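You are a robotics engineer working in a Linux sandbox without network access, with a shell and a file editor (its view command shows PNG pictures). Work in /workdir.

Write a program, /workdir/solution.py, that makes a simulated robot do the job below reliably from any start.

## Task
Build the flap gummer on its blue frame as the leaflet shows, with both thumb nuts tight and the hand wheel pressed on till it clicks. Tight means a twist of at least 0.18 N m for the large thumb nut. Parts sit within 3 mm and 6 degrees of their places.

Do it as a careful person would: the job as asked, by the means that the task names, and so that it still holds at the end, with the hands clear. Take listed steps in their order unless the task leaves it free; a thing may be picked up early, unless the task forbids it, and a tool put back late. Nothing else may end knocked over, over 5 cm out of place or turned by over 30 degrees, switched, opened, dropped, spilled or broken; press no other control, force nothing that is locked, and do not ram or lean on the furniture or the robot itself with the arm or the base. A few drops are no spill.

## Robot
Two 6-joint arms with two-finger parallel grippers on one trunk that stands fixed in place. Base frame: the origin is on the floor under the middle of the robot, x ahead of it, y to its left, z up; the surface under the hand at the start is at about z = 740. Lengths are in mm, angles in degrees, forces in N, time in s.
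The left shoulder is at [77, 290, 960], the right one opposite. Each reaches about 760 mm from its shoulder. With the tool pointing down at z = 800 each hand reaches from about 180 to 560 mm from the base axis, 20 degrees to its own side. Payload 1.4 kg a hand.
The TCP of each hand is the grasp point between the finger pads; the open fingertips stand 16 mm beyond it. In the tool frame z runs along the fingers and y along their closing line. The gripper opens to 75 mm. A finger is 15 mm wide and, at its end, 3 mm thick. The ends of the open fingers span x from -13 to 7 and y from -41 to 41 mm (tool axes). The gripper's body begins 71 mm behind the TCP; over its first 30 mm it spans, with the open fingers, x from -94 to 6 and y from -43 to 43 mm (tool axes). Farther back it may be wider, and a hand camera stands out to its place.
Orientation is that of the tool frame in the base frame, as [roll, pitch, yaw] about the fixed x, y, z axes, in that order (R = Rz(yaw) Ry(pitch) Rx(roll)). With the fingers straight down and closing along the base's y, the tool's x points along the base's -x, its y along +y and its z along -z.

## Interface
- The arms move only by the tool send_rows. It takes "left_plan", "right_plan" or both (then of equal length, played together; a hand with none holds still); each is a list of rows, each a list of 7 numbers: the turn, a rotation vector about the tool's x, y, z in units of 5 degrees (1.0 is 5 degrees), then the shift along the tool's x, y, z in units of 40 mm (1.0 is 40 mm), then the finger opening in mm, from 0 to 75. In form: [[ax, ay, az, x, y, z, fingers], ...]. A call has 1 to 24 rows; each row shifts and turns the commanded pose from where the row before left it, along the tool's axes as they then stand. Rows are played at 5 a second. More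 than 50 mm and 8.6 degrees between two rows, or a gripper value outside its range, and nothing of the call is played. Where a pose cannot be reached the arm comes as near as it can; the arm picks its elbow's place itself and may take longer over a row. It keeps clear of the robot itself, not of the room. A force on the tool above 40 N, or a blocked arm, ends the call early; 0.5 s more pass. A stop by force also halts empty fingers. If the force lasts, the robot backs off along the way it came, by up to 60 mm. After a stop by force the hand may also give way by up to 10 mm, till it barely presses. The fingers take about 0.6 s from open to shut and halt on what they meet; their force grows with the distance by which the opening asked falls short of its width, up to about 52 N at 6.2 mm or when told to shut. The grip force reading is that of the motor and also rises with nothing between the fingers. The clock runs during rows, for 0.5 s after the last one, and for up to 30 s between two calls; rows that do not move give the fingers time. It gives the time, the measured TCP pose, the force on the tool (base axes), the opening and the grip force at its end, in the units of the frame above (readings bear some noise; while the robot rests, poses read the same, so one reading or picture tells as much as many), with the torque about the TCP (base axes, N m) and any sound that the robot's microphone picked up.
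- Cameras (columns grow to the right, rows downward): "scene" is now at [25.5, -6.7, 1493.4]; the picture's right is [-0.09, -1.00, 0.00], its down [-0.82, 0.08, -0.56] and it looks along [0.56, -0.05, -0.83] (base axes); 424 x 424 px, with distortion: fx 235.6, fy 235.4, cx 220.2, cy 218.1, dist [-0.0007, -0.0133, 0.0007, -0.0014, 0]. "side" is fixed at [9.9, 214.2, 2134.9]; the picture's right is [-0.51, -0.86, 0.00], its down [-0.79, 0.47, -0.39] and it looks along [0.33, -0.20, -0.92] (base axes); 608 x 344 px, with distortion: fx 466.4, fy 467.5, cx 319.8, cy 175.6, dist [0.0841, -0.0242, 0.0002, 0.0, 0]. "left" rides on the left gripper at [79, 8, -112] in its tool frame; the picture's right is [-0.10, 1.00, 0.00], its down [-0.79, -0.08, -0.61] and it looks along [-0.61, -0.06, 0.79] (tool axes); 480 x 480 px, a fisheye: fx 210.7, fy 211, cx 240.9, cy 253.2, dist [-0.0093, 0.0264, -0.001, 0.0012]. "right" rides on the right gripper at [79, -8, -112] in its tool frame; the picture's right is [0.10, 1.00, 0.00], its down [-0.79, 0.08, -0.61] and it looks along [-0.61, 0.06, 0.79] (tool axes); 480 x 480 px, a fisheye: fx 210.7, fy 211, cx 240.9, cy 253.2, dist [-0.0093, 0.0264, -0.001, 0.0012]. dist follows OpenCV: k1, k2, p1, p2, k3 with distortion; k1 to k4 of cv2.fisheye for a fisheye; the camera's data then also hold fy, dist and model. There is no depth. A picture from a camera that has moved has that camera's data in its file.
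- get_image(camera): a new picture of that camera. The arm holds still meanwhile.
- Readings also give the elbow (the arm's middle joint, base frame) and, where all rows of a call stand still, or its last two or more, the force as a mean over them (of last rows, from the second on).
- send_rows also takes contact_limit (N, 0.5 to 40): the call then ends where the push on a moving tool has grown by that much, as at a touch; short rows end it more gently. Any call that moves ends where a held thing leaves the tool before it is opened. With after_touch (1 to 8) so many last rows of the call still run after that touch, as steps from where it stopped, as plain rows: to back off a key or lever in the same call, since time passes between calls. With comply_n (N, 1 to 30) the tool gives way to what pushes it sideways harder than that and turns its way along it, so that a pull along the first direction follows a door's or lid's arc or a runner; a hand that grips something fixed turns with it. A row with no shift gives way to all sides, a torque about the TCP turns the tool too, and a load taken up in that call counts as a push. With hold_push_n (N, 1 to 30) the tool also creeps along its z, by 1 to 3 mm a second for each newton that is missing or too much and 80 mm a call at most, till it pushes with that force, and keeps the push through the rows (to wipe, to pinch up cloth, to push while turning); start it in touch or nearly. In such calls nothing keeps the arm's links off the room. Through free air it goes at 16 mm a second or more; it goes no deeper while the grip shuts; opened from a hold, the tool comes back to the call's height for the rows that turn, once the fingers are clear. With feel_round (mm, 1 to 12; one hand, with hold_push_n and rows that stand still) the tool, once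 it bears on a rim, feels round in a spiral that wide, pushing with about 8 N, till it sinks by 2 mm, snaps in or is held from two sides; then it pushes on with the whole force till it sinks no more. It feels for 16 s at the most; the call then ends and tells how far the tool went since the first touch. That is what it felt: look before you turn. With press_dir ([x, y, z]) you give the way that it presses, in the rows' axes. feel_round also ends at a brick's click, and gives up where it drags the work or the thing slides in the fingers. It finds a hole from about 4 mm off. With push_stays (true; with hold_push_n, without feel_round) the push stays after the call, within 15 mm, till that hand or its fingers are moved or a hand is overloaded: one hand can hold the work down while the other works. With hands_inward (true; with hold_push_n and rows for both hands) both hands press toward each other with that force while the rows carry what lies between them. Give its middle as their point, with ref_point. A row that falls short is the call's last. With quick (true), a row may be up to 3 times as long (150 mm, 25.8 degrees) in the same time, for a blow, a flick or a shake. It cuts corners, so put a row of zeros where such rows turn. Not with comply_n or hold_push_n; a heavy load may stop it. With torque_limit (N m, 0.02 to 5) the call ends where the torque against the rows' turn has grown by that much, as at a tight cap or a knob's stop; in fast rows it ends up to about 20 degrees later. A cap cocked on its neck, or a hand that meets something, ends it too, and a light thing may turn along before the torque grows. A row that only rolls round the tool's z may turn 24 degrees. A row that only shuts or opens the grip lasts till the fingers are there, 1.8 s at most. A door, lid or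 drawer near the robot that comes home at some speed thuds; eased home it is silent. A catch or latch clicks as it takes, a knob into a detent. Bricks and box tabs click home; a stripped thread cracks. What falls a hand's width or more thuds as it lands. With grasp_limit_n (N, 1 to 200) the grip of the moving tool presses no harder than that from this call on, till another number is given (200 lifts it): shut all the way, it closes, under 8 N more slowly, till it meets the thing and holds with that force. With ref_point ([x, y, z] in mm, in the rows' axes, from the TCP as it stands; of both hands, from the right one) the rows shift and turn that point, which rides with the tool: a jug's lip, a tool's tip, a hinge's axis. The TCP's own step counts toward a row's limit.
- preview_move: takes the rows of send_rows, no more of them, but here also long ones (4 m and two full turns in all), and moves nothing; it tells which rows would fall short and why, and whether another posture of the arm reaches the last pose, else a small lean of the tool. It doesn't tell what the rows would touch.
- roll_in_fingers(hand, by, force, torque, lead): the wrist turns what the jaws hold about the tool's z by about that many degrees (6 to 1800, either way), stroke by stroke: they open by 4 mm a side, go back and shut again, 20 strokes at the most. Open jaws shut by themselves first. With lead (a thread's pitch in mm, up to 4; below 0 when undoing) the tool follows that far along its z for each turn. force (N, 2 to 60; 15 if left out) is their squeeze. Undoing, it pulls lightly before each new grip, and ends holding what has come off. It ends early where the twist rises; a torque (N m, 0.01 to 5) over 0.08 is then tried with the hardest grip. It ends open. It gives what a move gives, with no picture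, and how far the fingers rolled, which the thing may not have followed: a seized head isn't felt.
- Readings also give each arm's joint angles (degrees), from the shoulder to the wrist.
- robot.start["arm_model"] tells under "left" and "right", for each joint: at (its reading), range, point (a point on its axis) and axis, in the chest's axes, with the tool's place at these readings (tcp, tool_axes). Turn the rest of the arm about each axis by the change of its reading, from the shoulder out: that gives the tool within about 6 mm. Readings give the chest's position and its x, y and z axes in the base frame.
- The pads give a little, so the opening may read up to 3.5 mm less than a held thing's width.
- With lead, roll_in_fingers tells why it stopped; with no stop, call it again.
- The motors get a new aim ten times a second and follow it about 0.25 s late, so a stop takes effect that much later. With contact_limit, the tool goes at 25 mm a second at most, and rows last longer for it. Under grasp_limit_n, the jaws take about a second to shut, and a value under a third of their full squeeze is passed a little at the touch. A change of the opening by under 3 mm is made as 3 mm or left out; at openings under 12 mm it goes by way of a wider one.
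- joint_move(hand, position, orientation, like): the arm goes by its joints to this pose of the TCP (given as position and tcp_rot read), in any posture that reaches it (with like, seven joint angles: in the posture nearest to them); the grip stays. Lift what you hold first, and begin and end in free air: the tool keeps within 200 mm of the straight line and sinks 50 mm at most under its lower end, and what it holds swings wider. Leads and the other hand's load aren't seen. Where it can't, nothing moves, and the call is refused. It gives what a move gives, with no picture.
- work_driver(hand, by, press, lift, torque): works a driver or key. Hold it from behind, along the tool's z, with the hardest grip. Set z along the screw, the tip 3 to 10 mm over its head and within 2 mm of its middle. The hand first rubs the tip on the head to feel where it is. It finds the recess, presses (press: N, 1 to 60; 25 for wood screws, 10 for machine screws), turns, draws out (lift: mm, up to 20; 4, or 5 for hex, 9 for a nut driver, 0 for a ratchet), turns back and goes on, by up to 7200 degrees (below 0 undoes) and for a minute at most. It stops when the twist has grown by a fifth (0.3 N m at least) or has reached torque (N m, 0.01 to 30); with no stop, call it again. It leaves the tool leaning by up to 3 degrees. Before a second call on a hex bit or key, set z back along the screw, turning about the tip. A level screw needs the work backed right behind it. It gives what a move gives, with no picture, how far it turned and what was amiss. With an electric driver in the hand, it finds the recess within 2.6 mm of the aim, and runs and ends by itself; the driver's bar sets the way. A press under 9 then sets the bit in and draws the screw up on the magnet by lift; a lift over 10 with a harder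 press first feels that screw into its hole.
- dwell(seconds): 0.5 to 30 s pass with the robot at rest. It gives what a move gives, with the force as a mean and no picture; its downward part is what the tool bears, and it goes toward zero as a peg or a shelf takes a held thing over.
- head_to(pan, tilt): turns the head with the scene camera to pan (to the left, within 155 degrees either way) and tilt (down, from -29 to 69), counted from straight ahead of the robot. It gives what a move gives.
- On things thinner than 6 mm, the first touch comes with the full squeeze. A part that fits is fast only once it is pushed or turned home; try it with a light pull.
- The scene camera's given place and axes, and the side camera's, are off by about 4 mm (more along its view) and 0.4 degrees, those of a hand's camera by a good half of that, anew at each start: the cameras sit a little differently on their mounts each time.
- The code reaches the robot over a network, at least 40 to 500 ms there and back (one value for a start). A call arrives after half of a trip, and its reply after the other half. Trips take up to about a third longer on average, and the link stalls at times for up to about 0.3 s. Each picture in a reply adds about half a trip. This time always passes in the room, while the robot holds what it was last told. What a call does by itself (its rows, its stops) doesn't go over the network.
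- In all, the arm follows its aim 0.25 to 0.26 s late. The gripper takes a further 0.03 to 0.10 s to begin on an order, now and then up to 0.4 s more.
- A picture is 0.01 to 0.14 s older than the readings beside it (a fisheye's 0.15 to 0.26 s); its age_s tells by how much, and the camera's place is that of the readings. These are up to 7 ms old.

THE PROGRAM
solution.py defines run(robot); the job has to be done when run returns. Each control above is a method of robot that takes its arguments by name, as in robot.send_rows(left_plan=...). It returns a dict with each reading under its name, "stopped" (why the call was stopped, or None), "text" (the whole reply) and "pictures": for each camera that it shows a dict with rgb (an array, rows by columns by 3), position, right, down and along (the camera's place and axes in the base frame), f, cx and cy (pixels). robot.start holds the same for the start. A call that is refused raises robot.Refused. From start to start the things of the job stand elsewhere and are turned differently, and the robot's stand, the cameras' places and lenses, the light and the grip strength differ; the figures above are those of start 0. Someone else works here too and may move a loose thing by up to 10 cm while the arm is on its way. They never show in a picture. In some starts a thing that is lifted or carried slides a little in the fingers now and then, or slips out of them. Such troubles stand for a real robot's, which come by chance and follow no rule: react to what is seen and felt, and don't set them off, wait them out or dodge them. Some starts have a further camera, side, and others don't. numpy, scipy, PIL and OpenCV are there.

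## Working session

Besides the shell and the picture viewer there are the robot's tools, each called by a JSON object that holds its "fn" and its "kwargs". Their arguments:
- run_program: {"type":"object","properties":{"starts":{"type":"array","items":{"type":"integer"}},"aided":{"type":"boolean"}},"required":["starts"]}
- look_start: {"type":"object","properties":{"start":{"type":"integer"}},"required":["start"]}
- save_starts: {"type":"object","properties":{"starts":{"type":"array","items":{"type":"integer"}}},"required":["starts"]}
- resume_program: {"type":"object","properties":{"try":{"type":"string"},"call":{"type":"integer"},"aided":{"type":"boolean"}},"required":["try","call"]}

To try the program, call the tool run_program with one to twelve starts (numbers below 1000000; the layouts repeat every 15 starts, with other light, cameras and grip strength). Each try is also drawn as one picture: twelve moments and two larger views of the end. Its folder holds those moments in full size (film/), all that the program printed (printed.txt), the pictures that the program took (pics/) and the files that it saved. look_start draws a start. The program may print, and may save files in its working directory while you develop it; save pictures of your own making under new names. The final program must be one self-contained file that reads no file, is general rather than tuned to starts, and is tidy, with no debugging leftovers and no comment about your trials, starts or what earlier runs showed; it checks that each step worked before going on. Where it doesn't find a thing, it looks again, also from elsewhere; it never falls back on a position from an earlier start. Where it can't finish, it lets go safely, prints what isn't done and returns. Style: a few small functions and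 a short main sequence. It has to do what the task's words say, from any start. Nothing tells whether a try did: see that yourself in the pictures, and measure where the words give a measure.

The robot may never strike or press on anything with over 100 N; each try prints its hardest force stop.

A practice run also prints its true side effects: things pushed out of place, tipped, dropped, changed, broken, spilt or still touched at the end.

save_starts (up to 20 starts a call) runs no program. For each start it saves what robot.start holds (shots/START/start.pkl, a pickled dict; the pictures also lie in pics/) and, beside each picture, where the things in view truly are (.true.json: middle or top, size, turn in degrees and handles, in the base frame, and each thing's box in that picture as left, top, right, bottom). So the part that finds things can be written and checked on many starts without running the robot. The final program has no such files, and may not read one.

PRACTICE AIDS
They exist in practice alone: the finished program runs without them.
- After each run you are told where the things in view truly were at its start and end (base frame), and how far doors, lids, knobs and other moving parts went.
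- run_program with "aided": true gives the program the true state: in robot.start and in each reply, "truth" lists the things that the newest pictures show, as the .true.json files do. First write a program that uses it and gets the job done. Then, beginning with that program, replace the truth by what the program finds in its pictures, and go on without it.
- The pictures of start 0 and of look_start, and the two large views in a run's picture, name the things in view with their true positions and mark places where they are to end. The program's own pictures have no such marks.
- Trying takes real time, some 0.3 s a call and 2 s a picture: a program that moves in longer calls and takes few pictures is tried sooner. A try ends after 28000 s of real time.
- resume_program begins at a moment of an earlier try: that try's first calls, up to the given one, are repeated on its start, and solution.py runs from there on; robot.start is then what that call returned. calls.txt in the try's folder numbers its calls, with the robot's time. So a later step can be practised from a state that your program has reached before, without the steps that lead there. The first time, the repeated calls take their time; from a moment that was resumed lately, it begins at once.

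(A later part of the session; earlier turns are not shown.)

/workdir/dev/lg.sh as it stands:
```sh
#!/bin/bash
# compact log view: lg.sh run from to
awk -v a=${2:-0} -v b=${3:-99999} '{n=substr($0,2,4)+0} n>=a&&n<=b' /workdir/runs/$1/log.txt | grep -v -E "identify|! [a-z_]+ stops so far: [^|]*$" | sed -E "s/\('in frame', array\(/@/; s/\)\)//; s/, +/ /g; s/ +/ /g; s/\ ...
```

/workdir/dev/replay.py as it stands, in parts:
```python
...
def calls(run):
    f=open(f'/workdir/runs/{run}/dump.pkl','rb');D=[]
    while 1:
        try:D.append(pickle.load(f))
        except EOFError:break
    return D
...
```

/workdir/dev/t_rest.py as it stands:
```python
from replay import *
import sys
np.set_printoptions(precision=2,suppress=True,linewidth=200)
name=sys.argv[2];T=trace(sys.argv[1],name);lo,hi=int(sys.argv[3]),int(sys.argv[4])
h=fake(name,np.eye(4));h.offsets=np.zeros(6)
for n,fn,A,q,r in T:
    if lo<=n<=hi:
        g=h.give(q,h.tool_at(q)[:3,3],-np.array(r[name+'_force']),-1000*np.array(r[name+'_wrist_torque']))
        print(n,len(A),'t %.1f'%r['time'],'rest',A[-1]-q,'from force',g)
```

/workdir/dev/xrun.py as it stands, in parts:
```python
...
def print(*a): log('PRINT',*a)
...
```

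View /tmp/o.png

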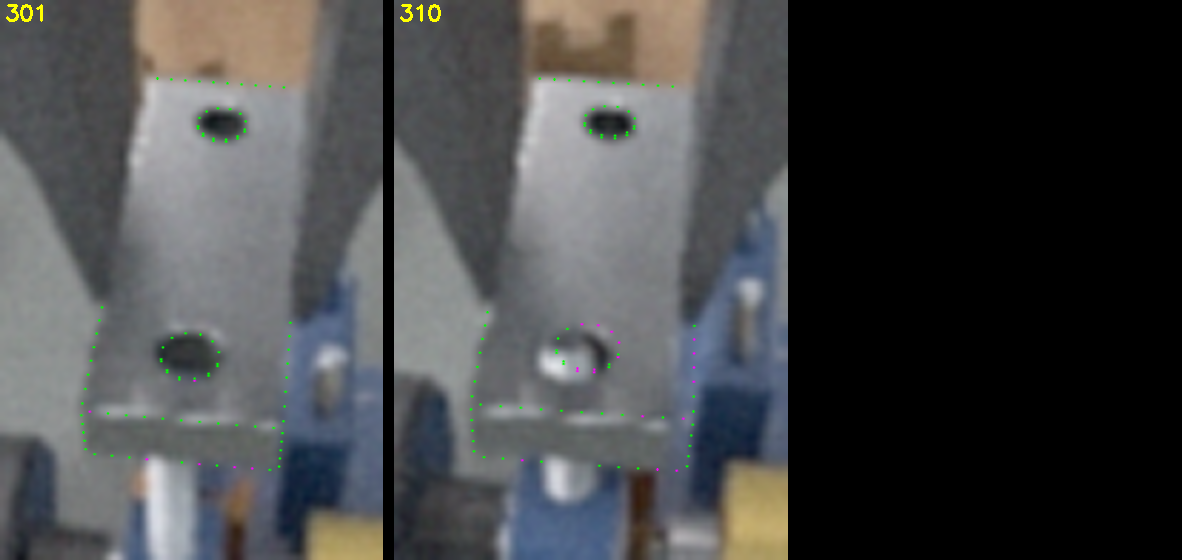

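View /tmp/a.png

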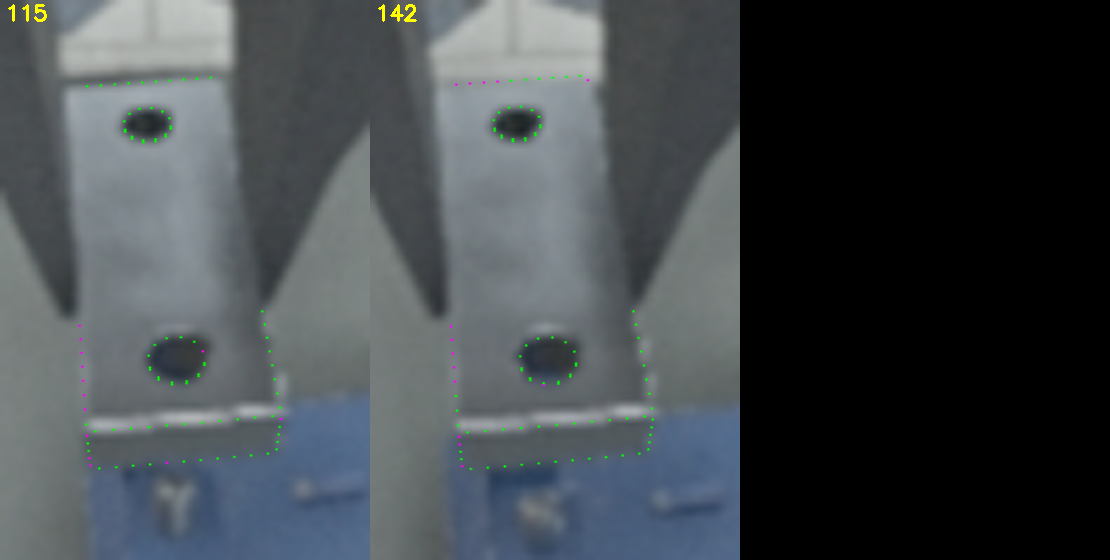

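```bash
cd /workdir && N=100 dev/lg.sh 019_start39 90 150 | grep -E "fit cap|grip"; grep -h -E "fit (cap|buffer|nut|fence|block|frame|wheel|table|trough).* z -?[0-9.]+ *$" runs/019_start39/log.txt | awk '{print $(NF-0), $0}' | sed -E 's/^(\S+) .*fit ([a-z]+) (\S+).*/\2:\1/' | tr '\n' ' ' | cut -c1-1500
```

```text
98 fit cap 0.81 moved [0.2 0.1 0 -0.7 -1.6 0.3] z 0.3 
100 fit cap 0.73 moved [0.5 -0.1 0.3 -0.5 -0.2 -0.8] z -0.4 
105 grip 0 -> 21.1 54.0 z 19.5 F [-1.6 -0.1 2.4]
110 fit cap 0.62 moved [1.8 -0.1 -0.3 0 1.6 -1.5] @[1.4 -0.1 -0.4 -88.8 20.1 157.4] TRUE [-87.7 17.8] foot 158 tilt 0
112 fit cap 0.58 moved [0.6 0 0.1 0 0.7 -0.7] @[0.9 -0.1 0.3 -88.9 19 140.8] TRUE [-88.4 15.7] foot 142 tilt 1
115 fit cap 0.64 moved [0.1 0.1 -0.2 0 0.4 -0.5] @[0.2 0.6 0 -89.5 16.2 139.5] TRUE [-89.1 13.6] foot 142 tilt 2
119 fit cap 0.63 moved [0.5 0 0.1 0.1 0.4 -0.4] @[0.1 0.1 0.2 -90.7 14.3 143.4] TRUE [-90.5 10.7] foot 146 tilt 3
122 fit cap 0.58 moved [0 -0.1 0.1 0 -0.1 0] @[0.6 -0.3 -0.4 -89.2 16.6 143.3] TRUE [-89.1 13.6] foot 146 tilt 2
128 fit cap 0.61 moved [0 0.1 0 0 0.1 -0.2] @[0 0 0 -88.8 15.7 144.4] TRUE [-89.1 12.2] foot 146 tilt 3
130 fit cap 0.61 moved [-0.2 0 0 0 -0.2 0.3] @[-0.4 -0.3 0.6 -89.1 16 143.7] TRUE [-88.4 12.9] foot 146 tilt 3
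133 fit cap 0.58 moved [-0.2 0 -0.1 0 -0.2 0.3] @[-0.3 0.1 -0.1 -90.2 15.5 144.7] TRUE [-90.5 12.2] foot 147 tilt 3
138 fit cap 0.63 moved [-0.1 0.1 0 0 -0.1 0.1] @[-0.3 0.5 0.5 -90.1 16.4 145.2] TRUE [-90.5 13.6] foot 147 tilt 3
142 fit cap 0.60 moved [0.4 0 0.2 0 0 0.2] @[0.6 -0.2 0.1 -89.2 16.5 145.7] TRUE [-89.1 13.6] foot 148 tilt 2
148 fit cap 0.53 moved [-0.1 0 0 0 0.1 -0.2] @[0.4 0 0.1 -89.6 17.1 126.9] TRUE [-89.8 14.3] foot 128 tilt 2
cap:0.3 cap:-0.4 frame:1.3 frame:1.9 frame:1.4 frame:1.5 frame:1.3 frame:1.6 frame:1.7 frame:1.4 frame:1.5 frame:1.0 frame:1.9 frame:1.5 buffer:-1.5 buffer:-4.0 buffer:-0.5 buffer:0.8 frame:1.4 frame:1.3 frame:1.5 nut:2.4 nut:3.8 frame:1.7 frame:2.0 frame:1.9 frame:1.6 frame:0.7 frame:1.1 frame:1.0 frame:1.1 frame:1.1 frame:1.0 frame:1.9 frame:1.5 frame:1.6 frame:0.1 nut:0.2 nut:5.7 
```

```bash
cd /workdir && cat > dev/t_slip.py <<'E'
from replay import *
import sys
np.set_printoptions(precision=0,suppress=True,linewidth=200)
for run in sum([sorted(glob.glob(f'runs/{r}_*')) for r in sys.argv[1:]],[]):
    run=run[5:]
    try: D=[d for d in calls(run) if d[0]=='call' and d[2]!='get_image']
    except Exception as e: continue
    for i,d in enumerate(D):
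        r=d[4]
        if r.get('stopped') and 'left the tool' in r['stopped']:
            h='left' if 'left_plan' in d[3] else 'right';j=max(k for k in range(i+1) if D[k][4][h+'_grip_force']<3 and k<i)
            print(run,d[1],r['stopped'][:18],'of',len(d[3].get(h+'_plan',[])),'gripped at',D[j+1][4][h+'_position'],'w',D[j+1][4][h+'_width'],'t %.1f'%(r['time']-D[j+1][4]['time']),'now',r[h+'_position'],r[h+'_width'],r[h+'_grip_force'])
E
./py dev/t_slip.py 014 015 016 017 019; grep -h "heard" runs/01[4-9]*/log.txt | cut -c1-120 | sort -k5 | head -30
```

```text
014_start19 10 stopped in row 6 ( of 18 gripped at [352.6, -60.7, 774.6] w 20.4 t 5.0 now [358.2, -58.4, 932.2] 0.0 43.5
017_start20 165 stopped in row 3 ( of 7 gripped at [478.5, -78.6, 835.5] w 59.9 t 56.6 now [373.6, 73.8, 821.5] 0.0 41.4
017_start26 163 stopped in row 3 ( of 8 gripped at [450.0, -93.8, 841.5] w 60.0 t 39.2 now [419.5, -217.7, 852.2] 36.0 54.1
019_start20 263 stopped in row 7 ( of 24 gripped at [697.6, -360.4, 767.9] w 55.1 t 4.3 now [695.0, -359.5, 921.0] 0.0 41.3
019_start25 244 stopped in row 4 ( of 4 gripped at [341.8, -19.0, 761.6] w 14.7 t 0.0 now [341.8, -19.0, 761.6] 14.7 9.0
019_start25 340 stopped in row 6 ( of 8 gripped at [340.6, -19.2, 761.5] w 15.7 t 117.4 now [498.4, 133.9, 882.7] 14.7 0.1
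[ 234  413.9]    ! send_rows heard: snap
[ 262  444.0]    ! send_rows heard: snap
[ 263  458.2]    ! send_rows heard: snap
```

```bash
cd /workdir && N=22 dev/lg.sh 019_start16 198 224 | grep -E "fit|grip|plan"; N=400 dev/lg.sh 019_start29 134 400 | grep -E "fit wiper|grip|plan|TROUB|seated" | head -30; C=1 K=wiper S=600 ./py dev/show.py 019_start16 208 211
```

```text
203 fit wiper 0.81 moved [0 -1.8 0.1 -1.5 -0.5 -2] @[-1.4 -0.2 -173.9 120.6 269.2 27.9] TRUE [112.3 272.3] foot 30 tilt 3
206 grip 23 -> 23.4 0.1 z 32.3 F [-1.0 0.6 0.6]
207 plan wiper 19.1 l w8.2 t30 c0 [328 88]>[533 -43] q[-25 69 -44 -37 -28 115] 
210 fit wiper 0.83 moved [-0.6 -0.1 0 1 0 0.8] z 0.8 
210 fit wiper 0.45 moved [-0.2 0.3 180 18.1 -26.1 -4.8] z -4.8 
212 fit wiper 0.74 moved [-0.6 0 0.1 0.1 1.2 -1.8] z -0.9 
214 grip 0 -> 23.0 57.4 z 26.3 F [-0.7 -0.2 -0.3]
215 grip 0 -> 7.4 57.3 z 28.1 F [0.0 0.3 -0.4]
216 grip 23 -> 23.4 0.1 z 28.2 F [-1.5 2.3 1.0]
223 GAVE UP 4 the wiper could not be fitted
134 grip 30 -> 30.3 0.3 z 149.7 F [-3.0 -0.2 -0.9]
```

View /tmp/o.png

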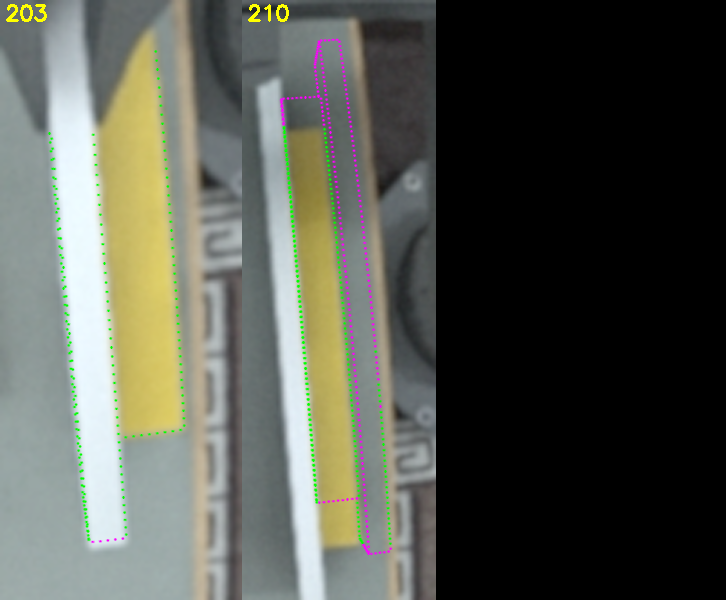

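```bash
cd /workdir && for s in 17 20 27; do grep -E "plan wheel|WHEEL|heard|push lead" runs/019_start$s/log.txt | sed -E 's/ +/ /g; s/push lead.*gap [0-9.]+//' | cut -c1-130 | awk 'BEGIN{ORS=""} /F \[/{print $0 " ";next} {print $0 "\n"}' | sed -E 's/\[ ?[0-9]+ [0-9.]+\] //2g' | head -17; done; C=0 S=600 ./py dev/show.py 019_start27 250 262 268
```

```text
[ 196 359.5] plan wheel 17.2 l w54 t30 c0 [ 291. -161.]>[ 416. -213.] q[-66. 62. -20. -90. 43. 15.] 
[ 230 417.1] WHEEL [120.5 15.4 55. ] [1.0, -2.4, -0.7]
[ 240 429.0] WHEEL [119.1 16.3 53.6] [1.3, -0.1, -1.4]
[ 245 434.9] WHEEL [116.7 15.3 55. ] [-1.1, 2.0, -1.1]
[ 254 445.4] WHEEL [113.9 15.3 54.5] [-0.5, -0.8, -1.2]
[ 255 448.1]  F [-0.8, 2.0, -1.6] [0.12, 0.04, -0.02] WHEEL 4 [108.7 12.9 54.2] [109.9 13.7 54. ]
[ 257 450.6]  F [-9.8, 6.4, -2.9] [0.02, 0.06, -0.07] WHEEL 8 [106.2 12.8 54.2] [107.3 14.3 53.5]
[ 259 453.0]  F [-13.4, 7.8, -0.9] [-0.06, -0.06, -0.04] WHEEL 12 [106. 14.5 53.9] [107.7 15. 53.2]
[ 261 455.5]  F [-14.9, 5.1, -0.8] [0.02, 0.1, -0.05] WHEEL 16 [106.5 13.5 54.2] [106.1 15.2 53.3]
[ 263 458.2] ! send_rows heard: snap
[ 263 458.2]  F [-19.8, 5.8, -1.3] [-0.09, -0.13, 0.1] WHEEL 20 [104.3 14.7 54. ] [106. 15.2 54.1]
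[ 265 460.0]  F [-22.9, 6.7, -1.0] [-0.02, -0.09, -0.03] WHEEL 24 [105. 14.2 54.2] [106.4 14.9 54.1]
[ 269 463.8] WHEEL 28 [106.6 21.4 50.7] [107.3 13.7 53.4]
[ 272 469.0] WHEEL 32 [95.5 17.6 55.5] [106.1 14.9 56.5]
[ 275 474.0] WHEEL 36 [86.4 19.4 61.6] [105.2 14.8 60.3]
[ 171 316.4] plan wheel 17.2 r w54 t30 c0 [ 562. -303.]>[462. -89.] q[ 44. 32. 42. -125. -40. -11.] 
[ 206 378.7] WHEEL [120.3 14.5 55.7] [0.9, 0.8, -1.0]
[ 214 388.2] WHEEL [118.6 13.7 55. ] [1.3, 0.0, -1.3]
[ 219 394.3] WHEEL [116.8 16. 54.5] [0.1, 0.0, -1.5]
[ 227 403.6] WHEEL [114.2 15.6 54.9] [-0.5, -0.7, -1.5]
[ 228 406.6]  F [-1.0, -0.6, -1.4] [-0.06, 0.12, 0.01] WHEEL 4 [107.8 15.7 57.3] [107.9 16. 56.6]
[ 230 409.6]  F [-8.1, -0.5, -1.4] [0.05, 0.0, 0.07] WHEEL 8 [105.6 17.2 55.7] [106.3 15.7 55.7]
[ 232 411.5]  F [-13.6, -2.0, 0.5] [0.0, -0.03, 0.1] WHEEL 12 [105.4 16.1 56.2] [106.6 15.8 55.1]
[ 234 413.9] ! send_rows heard: snap
[ 234 413.9]  F [-17.7, -1.7, 0.9] [-0.02, 0.19, 0.15] WHEEL 16 [104.9 16.1 55.5] [105.5 15.5 54.9]
[ 236 415.8]  F [-20.6, -0.6, -0.3] [0.01, 0.04, 0.12] WHEEL 20 [104.6 15.9 55.7] [105.2 15.5 55. ]
[ 238 418.0]  F [-26.2, -2.0, 1.4] [0.01, 0.08, 0.15] WHEEL 24 [104.4 16.3 55.5] [105.2 15.1 55.2]
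[ 240 419.9]  F [-25.6, -2.1, -1.7] [-0.01, 0.21, 0.14] WHEEL 28 [101.1 15.5 55.9] [105.4 15. 55.3]
[ 244 423.2] WHEEL 32 [99.6 12.7 53.2] [105.7 14.8 56.9]
[ 247 428.1] WHEEL 36 [93.5 13. 63.8] [105.5 14.2 63.3]
[ 195 351.6] plan wheel 18.5 l w54 t30 c0 [ 381. -183.]>[550. 84.] q[ -7. 53. -5. -75. -57. -41.] 
[ 226 399.4] WHEEL [120.4 15.2 55. ] [-0.8, -0.1, -0.5]
[ 236 410.9] WHEEL [120. 13.9 54.8] [-0.6, 2.0, 0.0]
[ 241 416.6] WHEEL [119.6 14.1 54.2] [0.8, 3.3, 0.9]
[ 246 422.4] WHEEL [119.4 13.7 54. ] [-2.5, 3.9, 0.6]
[ 255 432.7] WHEEL [111.7 15.8 54.6] [0.7, -0.1, -1.7]
[ 256 435.3]  F [-3.2, 1.6, 2.3] [0.76, 0.21, 0.23] WHEEL 4 [108.8 17.5 55.5] [109.5 16.6 52.3]
[ 258 438.9]  F [-2.6, 8.9, 9.5] [2.86, 0.8, -0.71] WHEEL 8 [105.5 14.2 63.3] [108.6 14. 63. ]
[ 260 441.5]  F [-4.8, 10.2, 4.2] [1.33, 0.45, -0.05] WHEEL 12 [106.9 14.8 63.5] [108.3 14. 63.2]
[ 262 444.0] ! send_rows heard: snap
[ 262 444.0]  F [-8.8, 14.1, 6.0] [1.46, 0.49, 0.03] WHEEL 16 [106.1 14.6 63.5] [106.1 14. 64.2]
[ 264 446.8]  F [-6.3, 22.8, 10.7] [2.53, 0.73, -0.85] WHEEL 20 [105. 14.1 65.5] [106.2 13.9 63.7]
[ 266 449.4]  F [-8.9, 24.7, 10.1] [2.53, 0.71, -0.53] WHEEL 24 [104.9 14.3 64.3] [106.1 13.6 64.4]
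[ 268 452.0]  F [-9.8, 25.5, 7.6] [1.85, 0.59, -0.12] WHEEL 28 [103.6 13.6 66.2] [106.5 13.5 65.5]
[ 270 454.9]  F [-9.2, 24.9, 8.1] [2.36, 0.77, 0.28] WHEEL 32 [93.9 13.8 70. ] [106.7 13.2 68.5]
[ 272 458.1]  F [-5.7, 21.3, 5.0] [1.29, 0.52, 1.04] plan wheel 19.0 l w54 t40 c0 [ 390. -191.]>[552. 58.] q[-15. 47. -1. -78. -38. -46.] 
[ 426 763.3] plan wheel inf 
```

View /tmp/o.png

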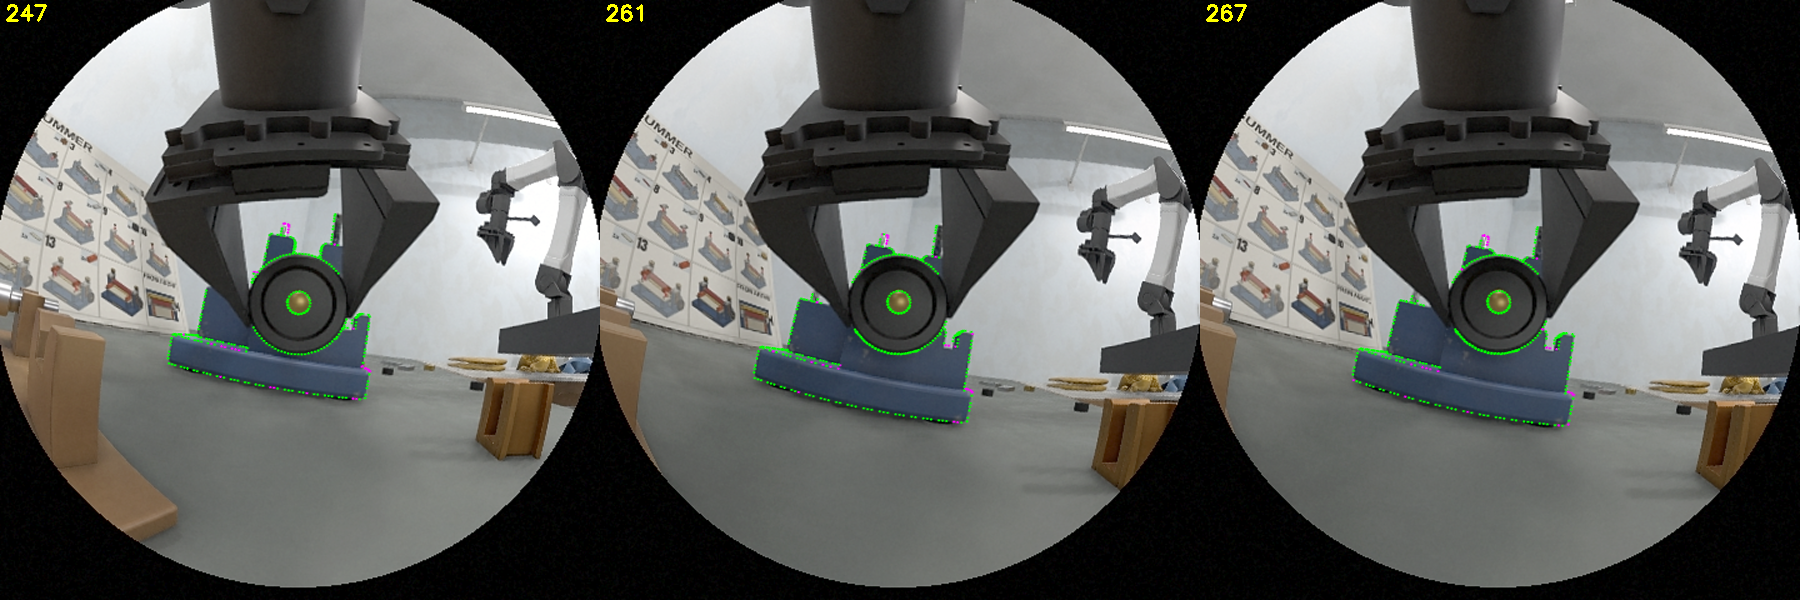

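```bash
cd /workdir && grep -E "push lead" runs/019_start27/log.txt | sed -E 's/ +/ /g' | cut -c1-200 | head -5; ./py dev/t_rest.py 019_start27 left 254 264; ./py dev/replay.py 019_start27 left 255 262
```

```text
[ 256 435.3] push lead [-1.1 -0.2 -0.4 -1.8 -1.6 0. ] short [ 0.4 0.8 -0.8 0.3 -1.1 -0.7] off [-0.6 0.7 -0.3 -0.7 -2.5 0.8] gap 52.6 F [-3.2, 1.6, 2.3] [0.76, 0.21, 0.23]
[ 258 438.9] push lead [-2.2 -0.4 -0.8 -3.5 -3.1 -0. ] short [ 0.3 1.1 1.1 -2.7 -0.9 -0.5] off [-0.3 0.7 -0.8 -8.9 -1.2 -1.2] gap 52.6 F [-2.6, 8.9, 9.5] [2.86, 0.8, -0.71]
[ 260 441.5] push lead [-3.4 -0.5 -1.1 -4.5 -3.4 -0. ] short [-0. 1.2 -0. -0.8 -0.1 -1.2] off [-0.2 -0.1 -0.9 -7.6 -1.9 -3.3] gap 52.6 F [-4.8, 10.2, 4.2] [1.33, 0.45, -0.05]
[ 262 444.0] push lead [-4.5 -0.6 -1.5 -6.1 -4.6 -0.1] short [ 0.1 1.3 0.1 -1.2 -0.6 -1. ] off [-0.4 0.3 -0.8 -8.1 -1.7 -2.8] gap 52.6 F [-8.8, 14.1, 6.0] [1.46, 0.49, 0.03]
[ 264 446.8] push lead [-5.6 -1. -2. -7.9 -6. -0.1] short [ 0.1 1.8 0.5 -3.2 -1.1 -0.3] off [ -0.7 0.9 -1.1 -10. -2. -4.7] gap 52.6 F [-6.3, 22.8, 10.7] [2.53, 0.73, -0.85]
254 4 t 431.3 rest [ 0.09 -0.35  0.02 -0.55 -0.85 -0.08] from force [-0.12 -0.54 -0.14 -0.08 -1.71  0.14]
255 4 t 432.7 rest [ 0.09 -0.32  0.01 -0.79 -1.   -0.04] from force [-0.05 -0.5  -0.17 -0.05 -1.35  0.25]
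256 10 t 435.3 rest [-0.74  0.25 -1.24 -2.27 -3.63 -0.68] from force [-0.29  0.17 -0.56 -4.13 -2.25 -1.66]
258 14 t 438.9 rest [-1.92  0.34  0.29 -6.9  -4.77 -0.55] from force [-2.19  2.06  0.25 -5.26 -7.24 -0.06]
260 9 t 441.5 rest [-3.4   0.37 -1.07 -6.09 -4.42 -1.26] from force [-2.81  0.36 -0.95 -6.93 -5.67 -1.46]
262 9 t 444.0 rest [-4.39  0.33 -1.45 -8.09 -6.09 -1.02] from force [ -3.65   0.44  -1.66 -10.52  -5.17  -2.47]
264 10 t 446.8 rest [ -5.58   0.51  -1.5  -11.87  -7.88  -0.51] from force [-6.35  1.96 -0.65 -8.93 -9.14  0.17]
 255  4 lead [ 0.74 -0.32  0.    1.48 -0.86 -0.06] moved [ 0.05  0.   -0.01  0.29  0.14 -0.02] rest [ 0.09 -0.32  0.01 -0.79 -1.   -0.04]
 256 10 lead [-0.17  3.34 -3.86  1.2  -6.93 -1.66] moved [-0.02  1.02 -1.68  1.51 -1.57 -0.1 ] rest [-0.74  0.25 -1.24 -2.27 -3.63 -0.68]
 258 14 lead [ -0.84   1.84   4.11 -17.43  -9.35   5.9 ] moved [ 0.49 -0.57  2.88 -8.57 -2.85  5.58] rest [-1.92  0.34  0.29 -6.9  -4.77 -0.55]
 260  9 lead [-4.22  2.58 -2.79 -2.86 -6.12 -2.62] moved [-0.23  0.15 -0.77  1.27  0.03 -0.48] rest [-3.4   0.37 -1.07 -6.09 -4.42 -1.26]
 262  9 lead [ -5.26   2.42  -1.49 -10.42  -7.71  -1.75] moved [-0.27  0.03 -0.04 -0.36  0.11  0.14] rest [-4.39  0.33 -1.45 -8.09 -6.09 -1.02]
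```

```bash
cd /workdir; wc -l src/*.py dev/*.py | tail -60; cat src/a_geometry.py src/b_things.py
```

```text
   291 src/e_finding.py
   154 src/f_planning.py
   225 src/g_handling.py
    78 src/h_survey.py
   127 src/i_frame.py
    28 src/j_fasten.py
    52 src/k_main.py
  1664 dev/S.py
    55 dev/arm.py
    70 dev/base.py
    13 dev/ck.py
    27 dev/e1.py
    32 dev/e2.py
    56 dev/e3.py
    53 dev/e4.py
     7 dev/ed.py
    12 dev/lay.py
    26 dev/m_frame.py
    21 dev/m_frame2.py
    20 dev/m_grip.py
    20 dev/m_grip2.py
    32 dev/m_kin.py
    32 dev/m_long.py
     7 dev/m_long2.py
    32 dev/m_scene.py
    21 dev/m_scene2.py
    11 dev/m_scene3.py
    23 dev/mkworld.py
    26 dev/mtools.py
    26 dev/off.py
    13 dev/path.py
    27 dev/replay.py
    15 dev/show.py
    20 dev/t_bias.py
    19 dev/t_dips.py
    16 dev/t_err.py
    13 dev/t_f.py
     8 dev/t_l.py
    23 dev/t_mosaic.py
    18 dev/t_plan.py
     9 dev/t_rest.py
    36 dev/t_site.py
    12 dev/t_slip.py
    31 dev/t_survey.py
    26 dev/t_sv2.py
    31 dev/t_truecal.py
    28 dev/t_truecal2.py
    39 dev/t_truecal3.py
    17 dev/tools.py
    96 dev/vis.py
   101 dev/vis0.py
    25 dev/x1.py
    45 dev/x2.py
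    15 dev/x3.py
    10 dev/x4.py
    23 dev/x5.py
    32 dev/x6.py
    16 dev/xlib.py
   121 dev/xrun.py
  4835 total
"""Builds the flap gummer with two soft arms, guided by the hand cameras. Lengths in mm, angles in degrees."""
import collections
import contextlib
import functools
import itertools

import cv2
import numpy as np
from scipy.optimize import least_squares
from scipy.spatial import ConvexHull
from scipy.spatial.transform import Rotation

BENCH = 740.0
DOWN = np.diag([-1.0, 1, -1])
UP = np.array([0.0, 0, 1])


class Trouble(Exception):
    """A step did not work out."""


# ---------------------------------------------------------------- geometry

def turn(vector):
    return Rotation.from_rotvec(np.array(vector, float), degrees=True).as_matrix()


def rotvec(rotation):
    return Rotation.from_matrix(rotation[..., :3, :3]).as_rotvec(degrees=True)


def about(axis, angle):
    return turn(np.multiply.outer(angle, np.eye(3)["xyz".index(axis)]))


def pose(rotation=np.eye(3), place=(0, 0, 0)):
    out = np.zeros(np.broadcast_shapes(np.shape(rotation)[:-2], np.shape(place)[:-1]) + (4, 4))
    out[..., :3, :3], out[..., :3, 3], out[..., 3, 3] = rotation, place, 1
    return out


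def shift(x=0, y=0, z=0):
    return pose(place=(x, y, z))


def on_bench(x, y, yaw):
    return pose(about("z", yaw), np.stack(np.broadcast_arrays(x, y, BENCH), -1))


def nudge(six):
    """The pose for a rotation vector and a shift."""
    return pose(turn(six[:3]), six[3:])


def difference(a, b):
    """The rotation vector and shift, in a's axes, that lead from a to b."""
    step = inv(a) @ b
    return np.concatenate([rotvec(step), step[..., :3, 3]], -1)


def carry(where, points):
    return np.asarray(points) @ np.swapaxes(where[..., :3, :3], -1, -2) + where[..., None, :3, 3]


def unit(vector):
    return vector / (norm(vector)[..., None] + 1e-12)


def norm(vector):
    return np.sqrt(np.einsum("...i,...i", vector, vector))


def line(a, b, step=12.0):
    """Poses on the straight way from a to b, without a."""
    six = difference(a, b)
    count = int(max(norm(six[3:]) / step, norm(six[:3]) / 4)) + 1
    return [a @ nudge(six * (i + 1) / count) for i in range(count)]


inv = np.linalg.inv



# ---------------------------------------------------------------- the kit

# count: how many there are. rest: the height of the shape's origin when it lies ready. level, colour: where in the
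# shape it is sought, and what shows there. period: the turn after which it looks the same (0: round). weight: in N.
# grips: the axis that the fingers close along, the width there, the height of the pads, the lowest level for the
# fingertips, and how far off the middle they may be. gates: the heights in the frame at which it enters a fit.
Kind = collections.namedtuple("Kind", "count rest level colour period weight grips gates", defaults=(0, (), ()))
KINDS = {
    "frame": Kind(1, 0, 21.8, "blue", 360),
    "block": Kind(4, 0, 15, "bronze", 180, .8, [("x", 20.6, 24, 1, 0), ("y", 26.6, 24, 1, 0)], [106]),
    "trough": Kind(1, 0, 22.8, "steel", 180, 1, [("y", 50, 14, 6, 60)], [110, 78, 28]),
    "brass roller": Kind(1, 25, 0, "brass", 360, 5.3, [("y", 34, -2, -12, 20)], [114, 81]),
    "wiper": Kind(1, 0, 6.6, "yellow", 360, 1.5, [("y", 8.2, 15, 11, 40)], [103, 59]),
    "red roller": Kind(1, 25, 0, "red", 180, 1.5, [("y", 27.8, -1, -12, 40)], [114]),
    "cap": Kind(2, 0, 8.4, "steel", 180, .6, [("x", 22, 4, .5, 18), ("y", 57.8, 4, .5, 0)], [138, 120]),
    "buffer": Kind(2, 0, 9.3, "black", 0, 0, [("y", 18, 4, 1, 0)], [138]),
    "nut": Kind(2, 0, 12.1, "brass", 0, .4, [("y", 25, 6, 2, 0)], [138]),
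    "wheel": Kind(1, 0, 23, "black", 0, .5, [("y", 54, 19, 2, 0)]),
    "table": Kind(1, 14, 5.8, "cream", 180, .7, [("y", 56, 3, -1, 60)], [85]),
    "fence": Kind(2, 0, 15.6, "orange", 180, .2, [("x", 14, 9, 2, 16), ("y", 51.6, 9, 2, 0)], [85]),
}
# How the parts may come to lie after a fall, as turns of their shapes.
FALLS = {"block": [(90, 0, 0), (0, 90, 0), (180, 0, 0)], "fence": [(0, 90, 0)], "buffer": [(90, 0, 0)], "nut": [(90, 0, 0)],
         "wheel": [(40, 0, 0), (180, 0, 0)], "table": [(0, 0, 0)], "brass roller": [(0, 0, 0)], "red roller": [(0, 0, 0)]}
# The leaflet's steps: each part with its seat in the frame's axes.
STEPS = [
    *[("block", shift(s * 90, 15.4, 45.5)) for s in BOTH],
    ("trough", shift(0, 15.4, 23)),
    ("brass roller", shift(0, 15.4, 55)),
    ("wiper", shift(0, 53.3, 48.5)),
    *[("block", shift(s * 90, 15.4, 76.5)) for s in BOTH],
    ("red roller", shift(0, 15.4, 86)),
    *[("cap", shift(s * 90, 15.4, 108)) for s in BOTH],
    *[("buffer", shift(s * 90, 35.4, 116.4)) for s in BOTH],
    *[("nut", shift(s * 90, 35.4, 125.7)) for s in BOTH],
    ("wheel", pose(about("y", 90), (106, 15.4, 55))),
    ("table", shift(0, -37.1, 64)),
    *[("fence", shift(s * 66, -37.1, 69.8)) for s in BOTH],
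]


class Thing:
    """A thing on the bench, or one that rides on a hand or on the frame."""

    def __init__(self, kind, where):
        self.kind, self.shape, self.on, self.local = kind, SHAPES[kind], None, where

    @property
    def pose(self):
        return self.on.pose @ self.local if self.on else self.local

    @property
    def place(self):
        return self.pose[:3, 3]

    @property
    def corners(self):
        return carry(self.pose, self.shape.corners)

    def put(self, where, on=None):
        self.on, self.local = on, inv(on.pose) @ where if on else where


@functools.lru_cache
def symmetries(kind):
    """The turns that leave a part as it was."""
    period = KINDS[kind].period or 15
    rolls = np.arange(0, 360, 15) if "roller" in kind else [0]
    return pose(about("z", np.arange(0, 360, period))[:, None] @ about("x", rolls)).reshape(-1, 4, 4)


def alike(kind, where, wanted):
    """Of the poses that are as good as where, the one that is turned most like wanted."""
    poses = where @ symmetries(kind)
    return poses[(poses * wanted)[:, :3, :3].sum((1, 2)).argmax()]


def stances(kind):
    """The ways a thing may rest on the bench; in the first it lies ready."""
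    shape, fallen = SHAPES[kind], [turn(fall) for fall in FALLS.get(kind, ())]
    return [shift(z=KINDS[kind].rest), *[pose(r, [*-r[:2] @ shape.middle, -(shape.corners @ r[2]).min()]) for r in fallen]]


def levelled(kind, where):
    """The pose of a thing that rests on the bench, nearest to a measured one."""
    ways = (np.array(stances(kind))[:, None] @ symmetries(kind)).reshape(-1, 4, 4)
    flat = where @ inv(ways)
    yaws = np.degrees(np.arctan2(flat[:, 1, 0] - flat[:, 0, 1], flat[:, 0, 0] + flat[:, 1, 1]))
    poses = on_bench(0, 0, yaws) @ ways
    poses[:, :2, 3] = where[:2, 3]
    return poses[norm(difference(where, poses)).argmin()]
```

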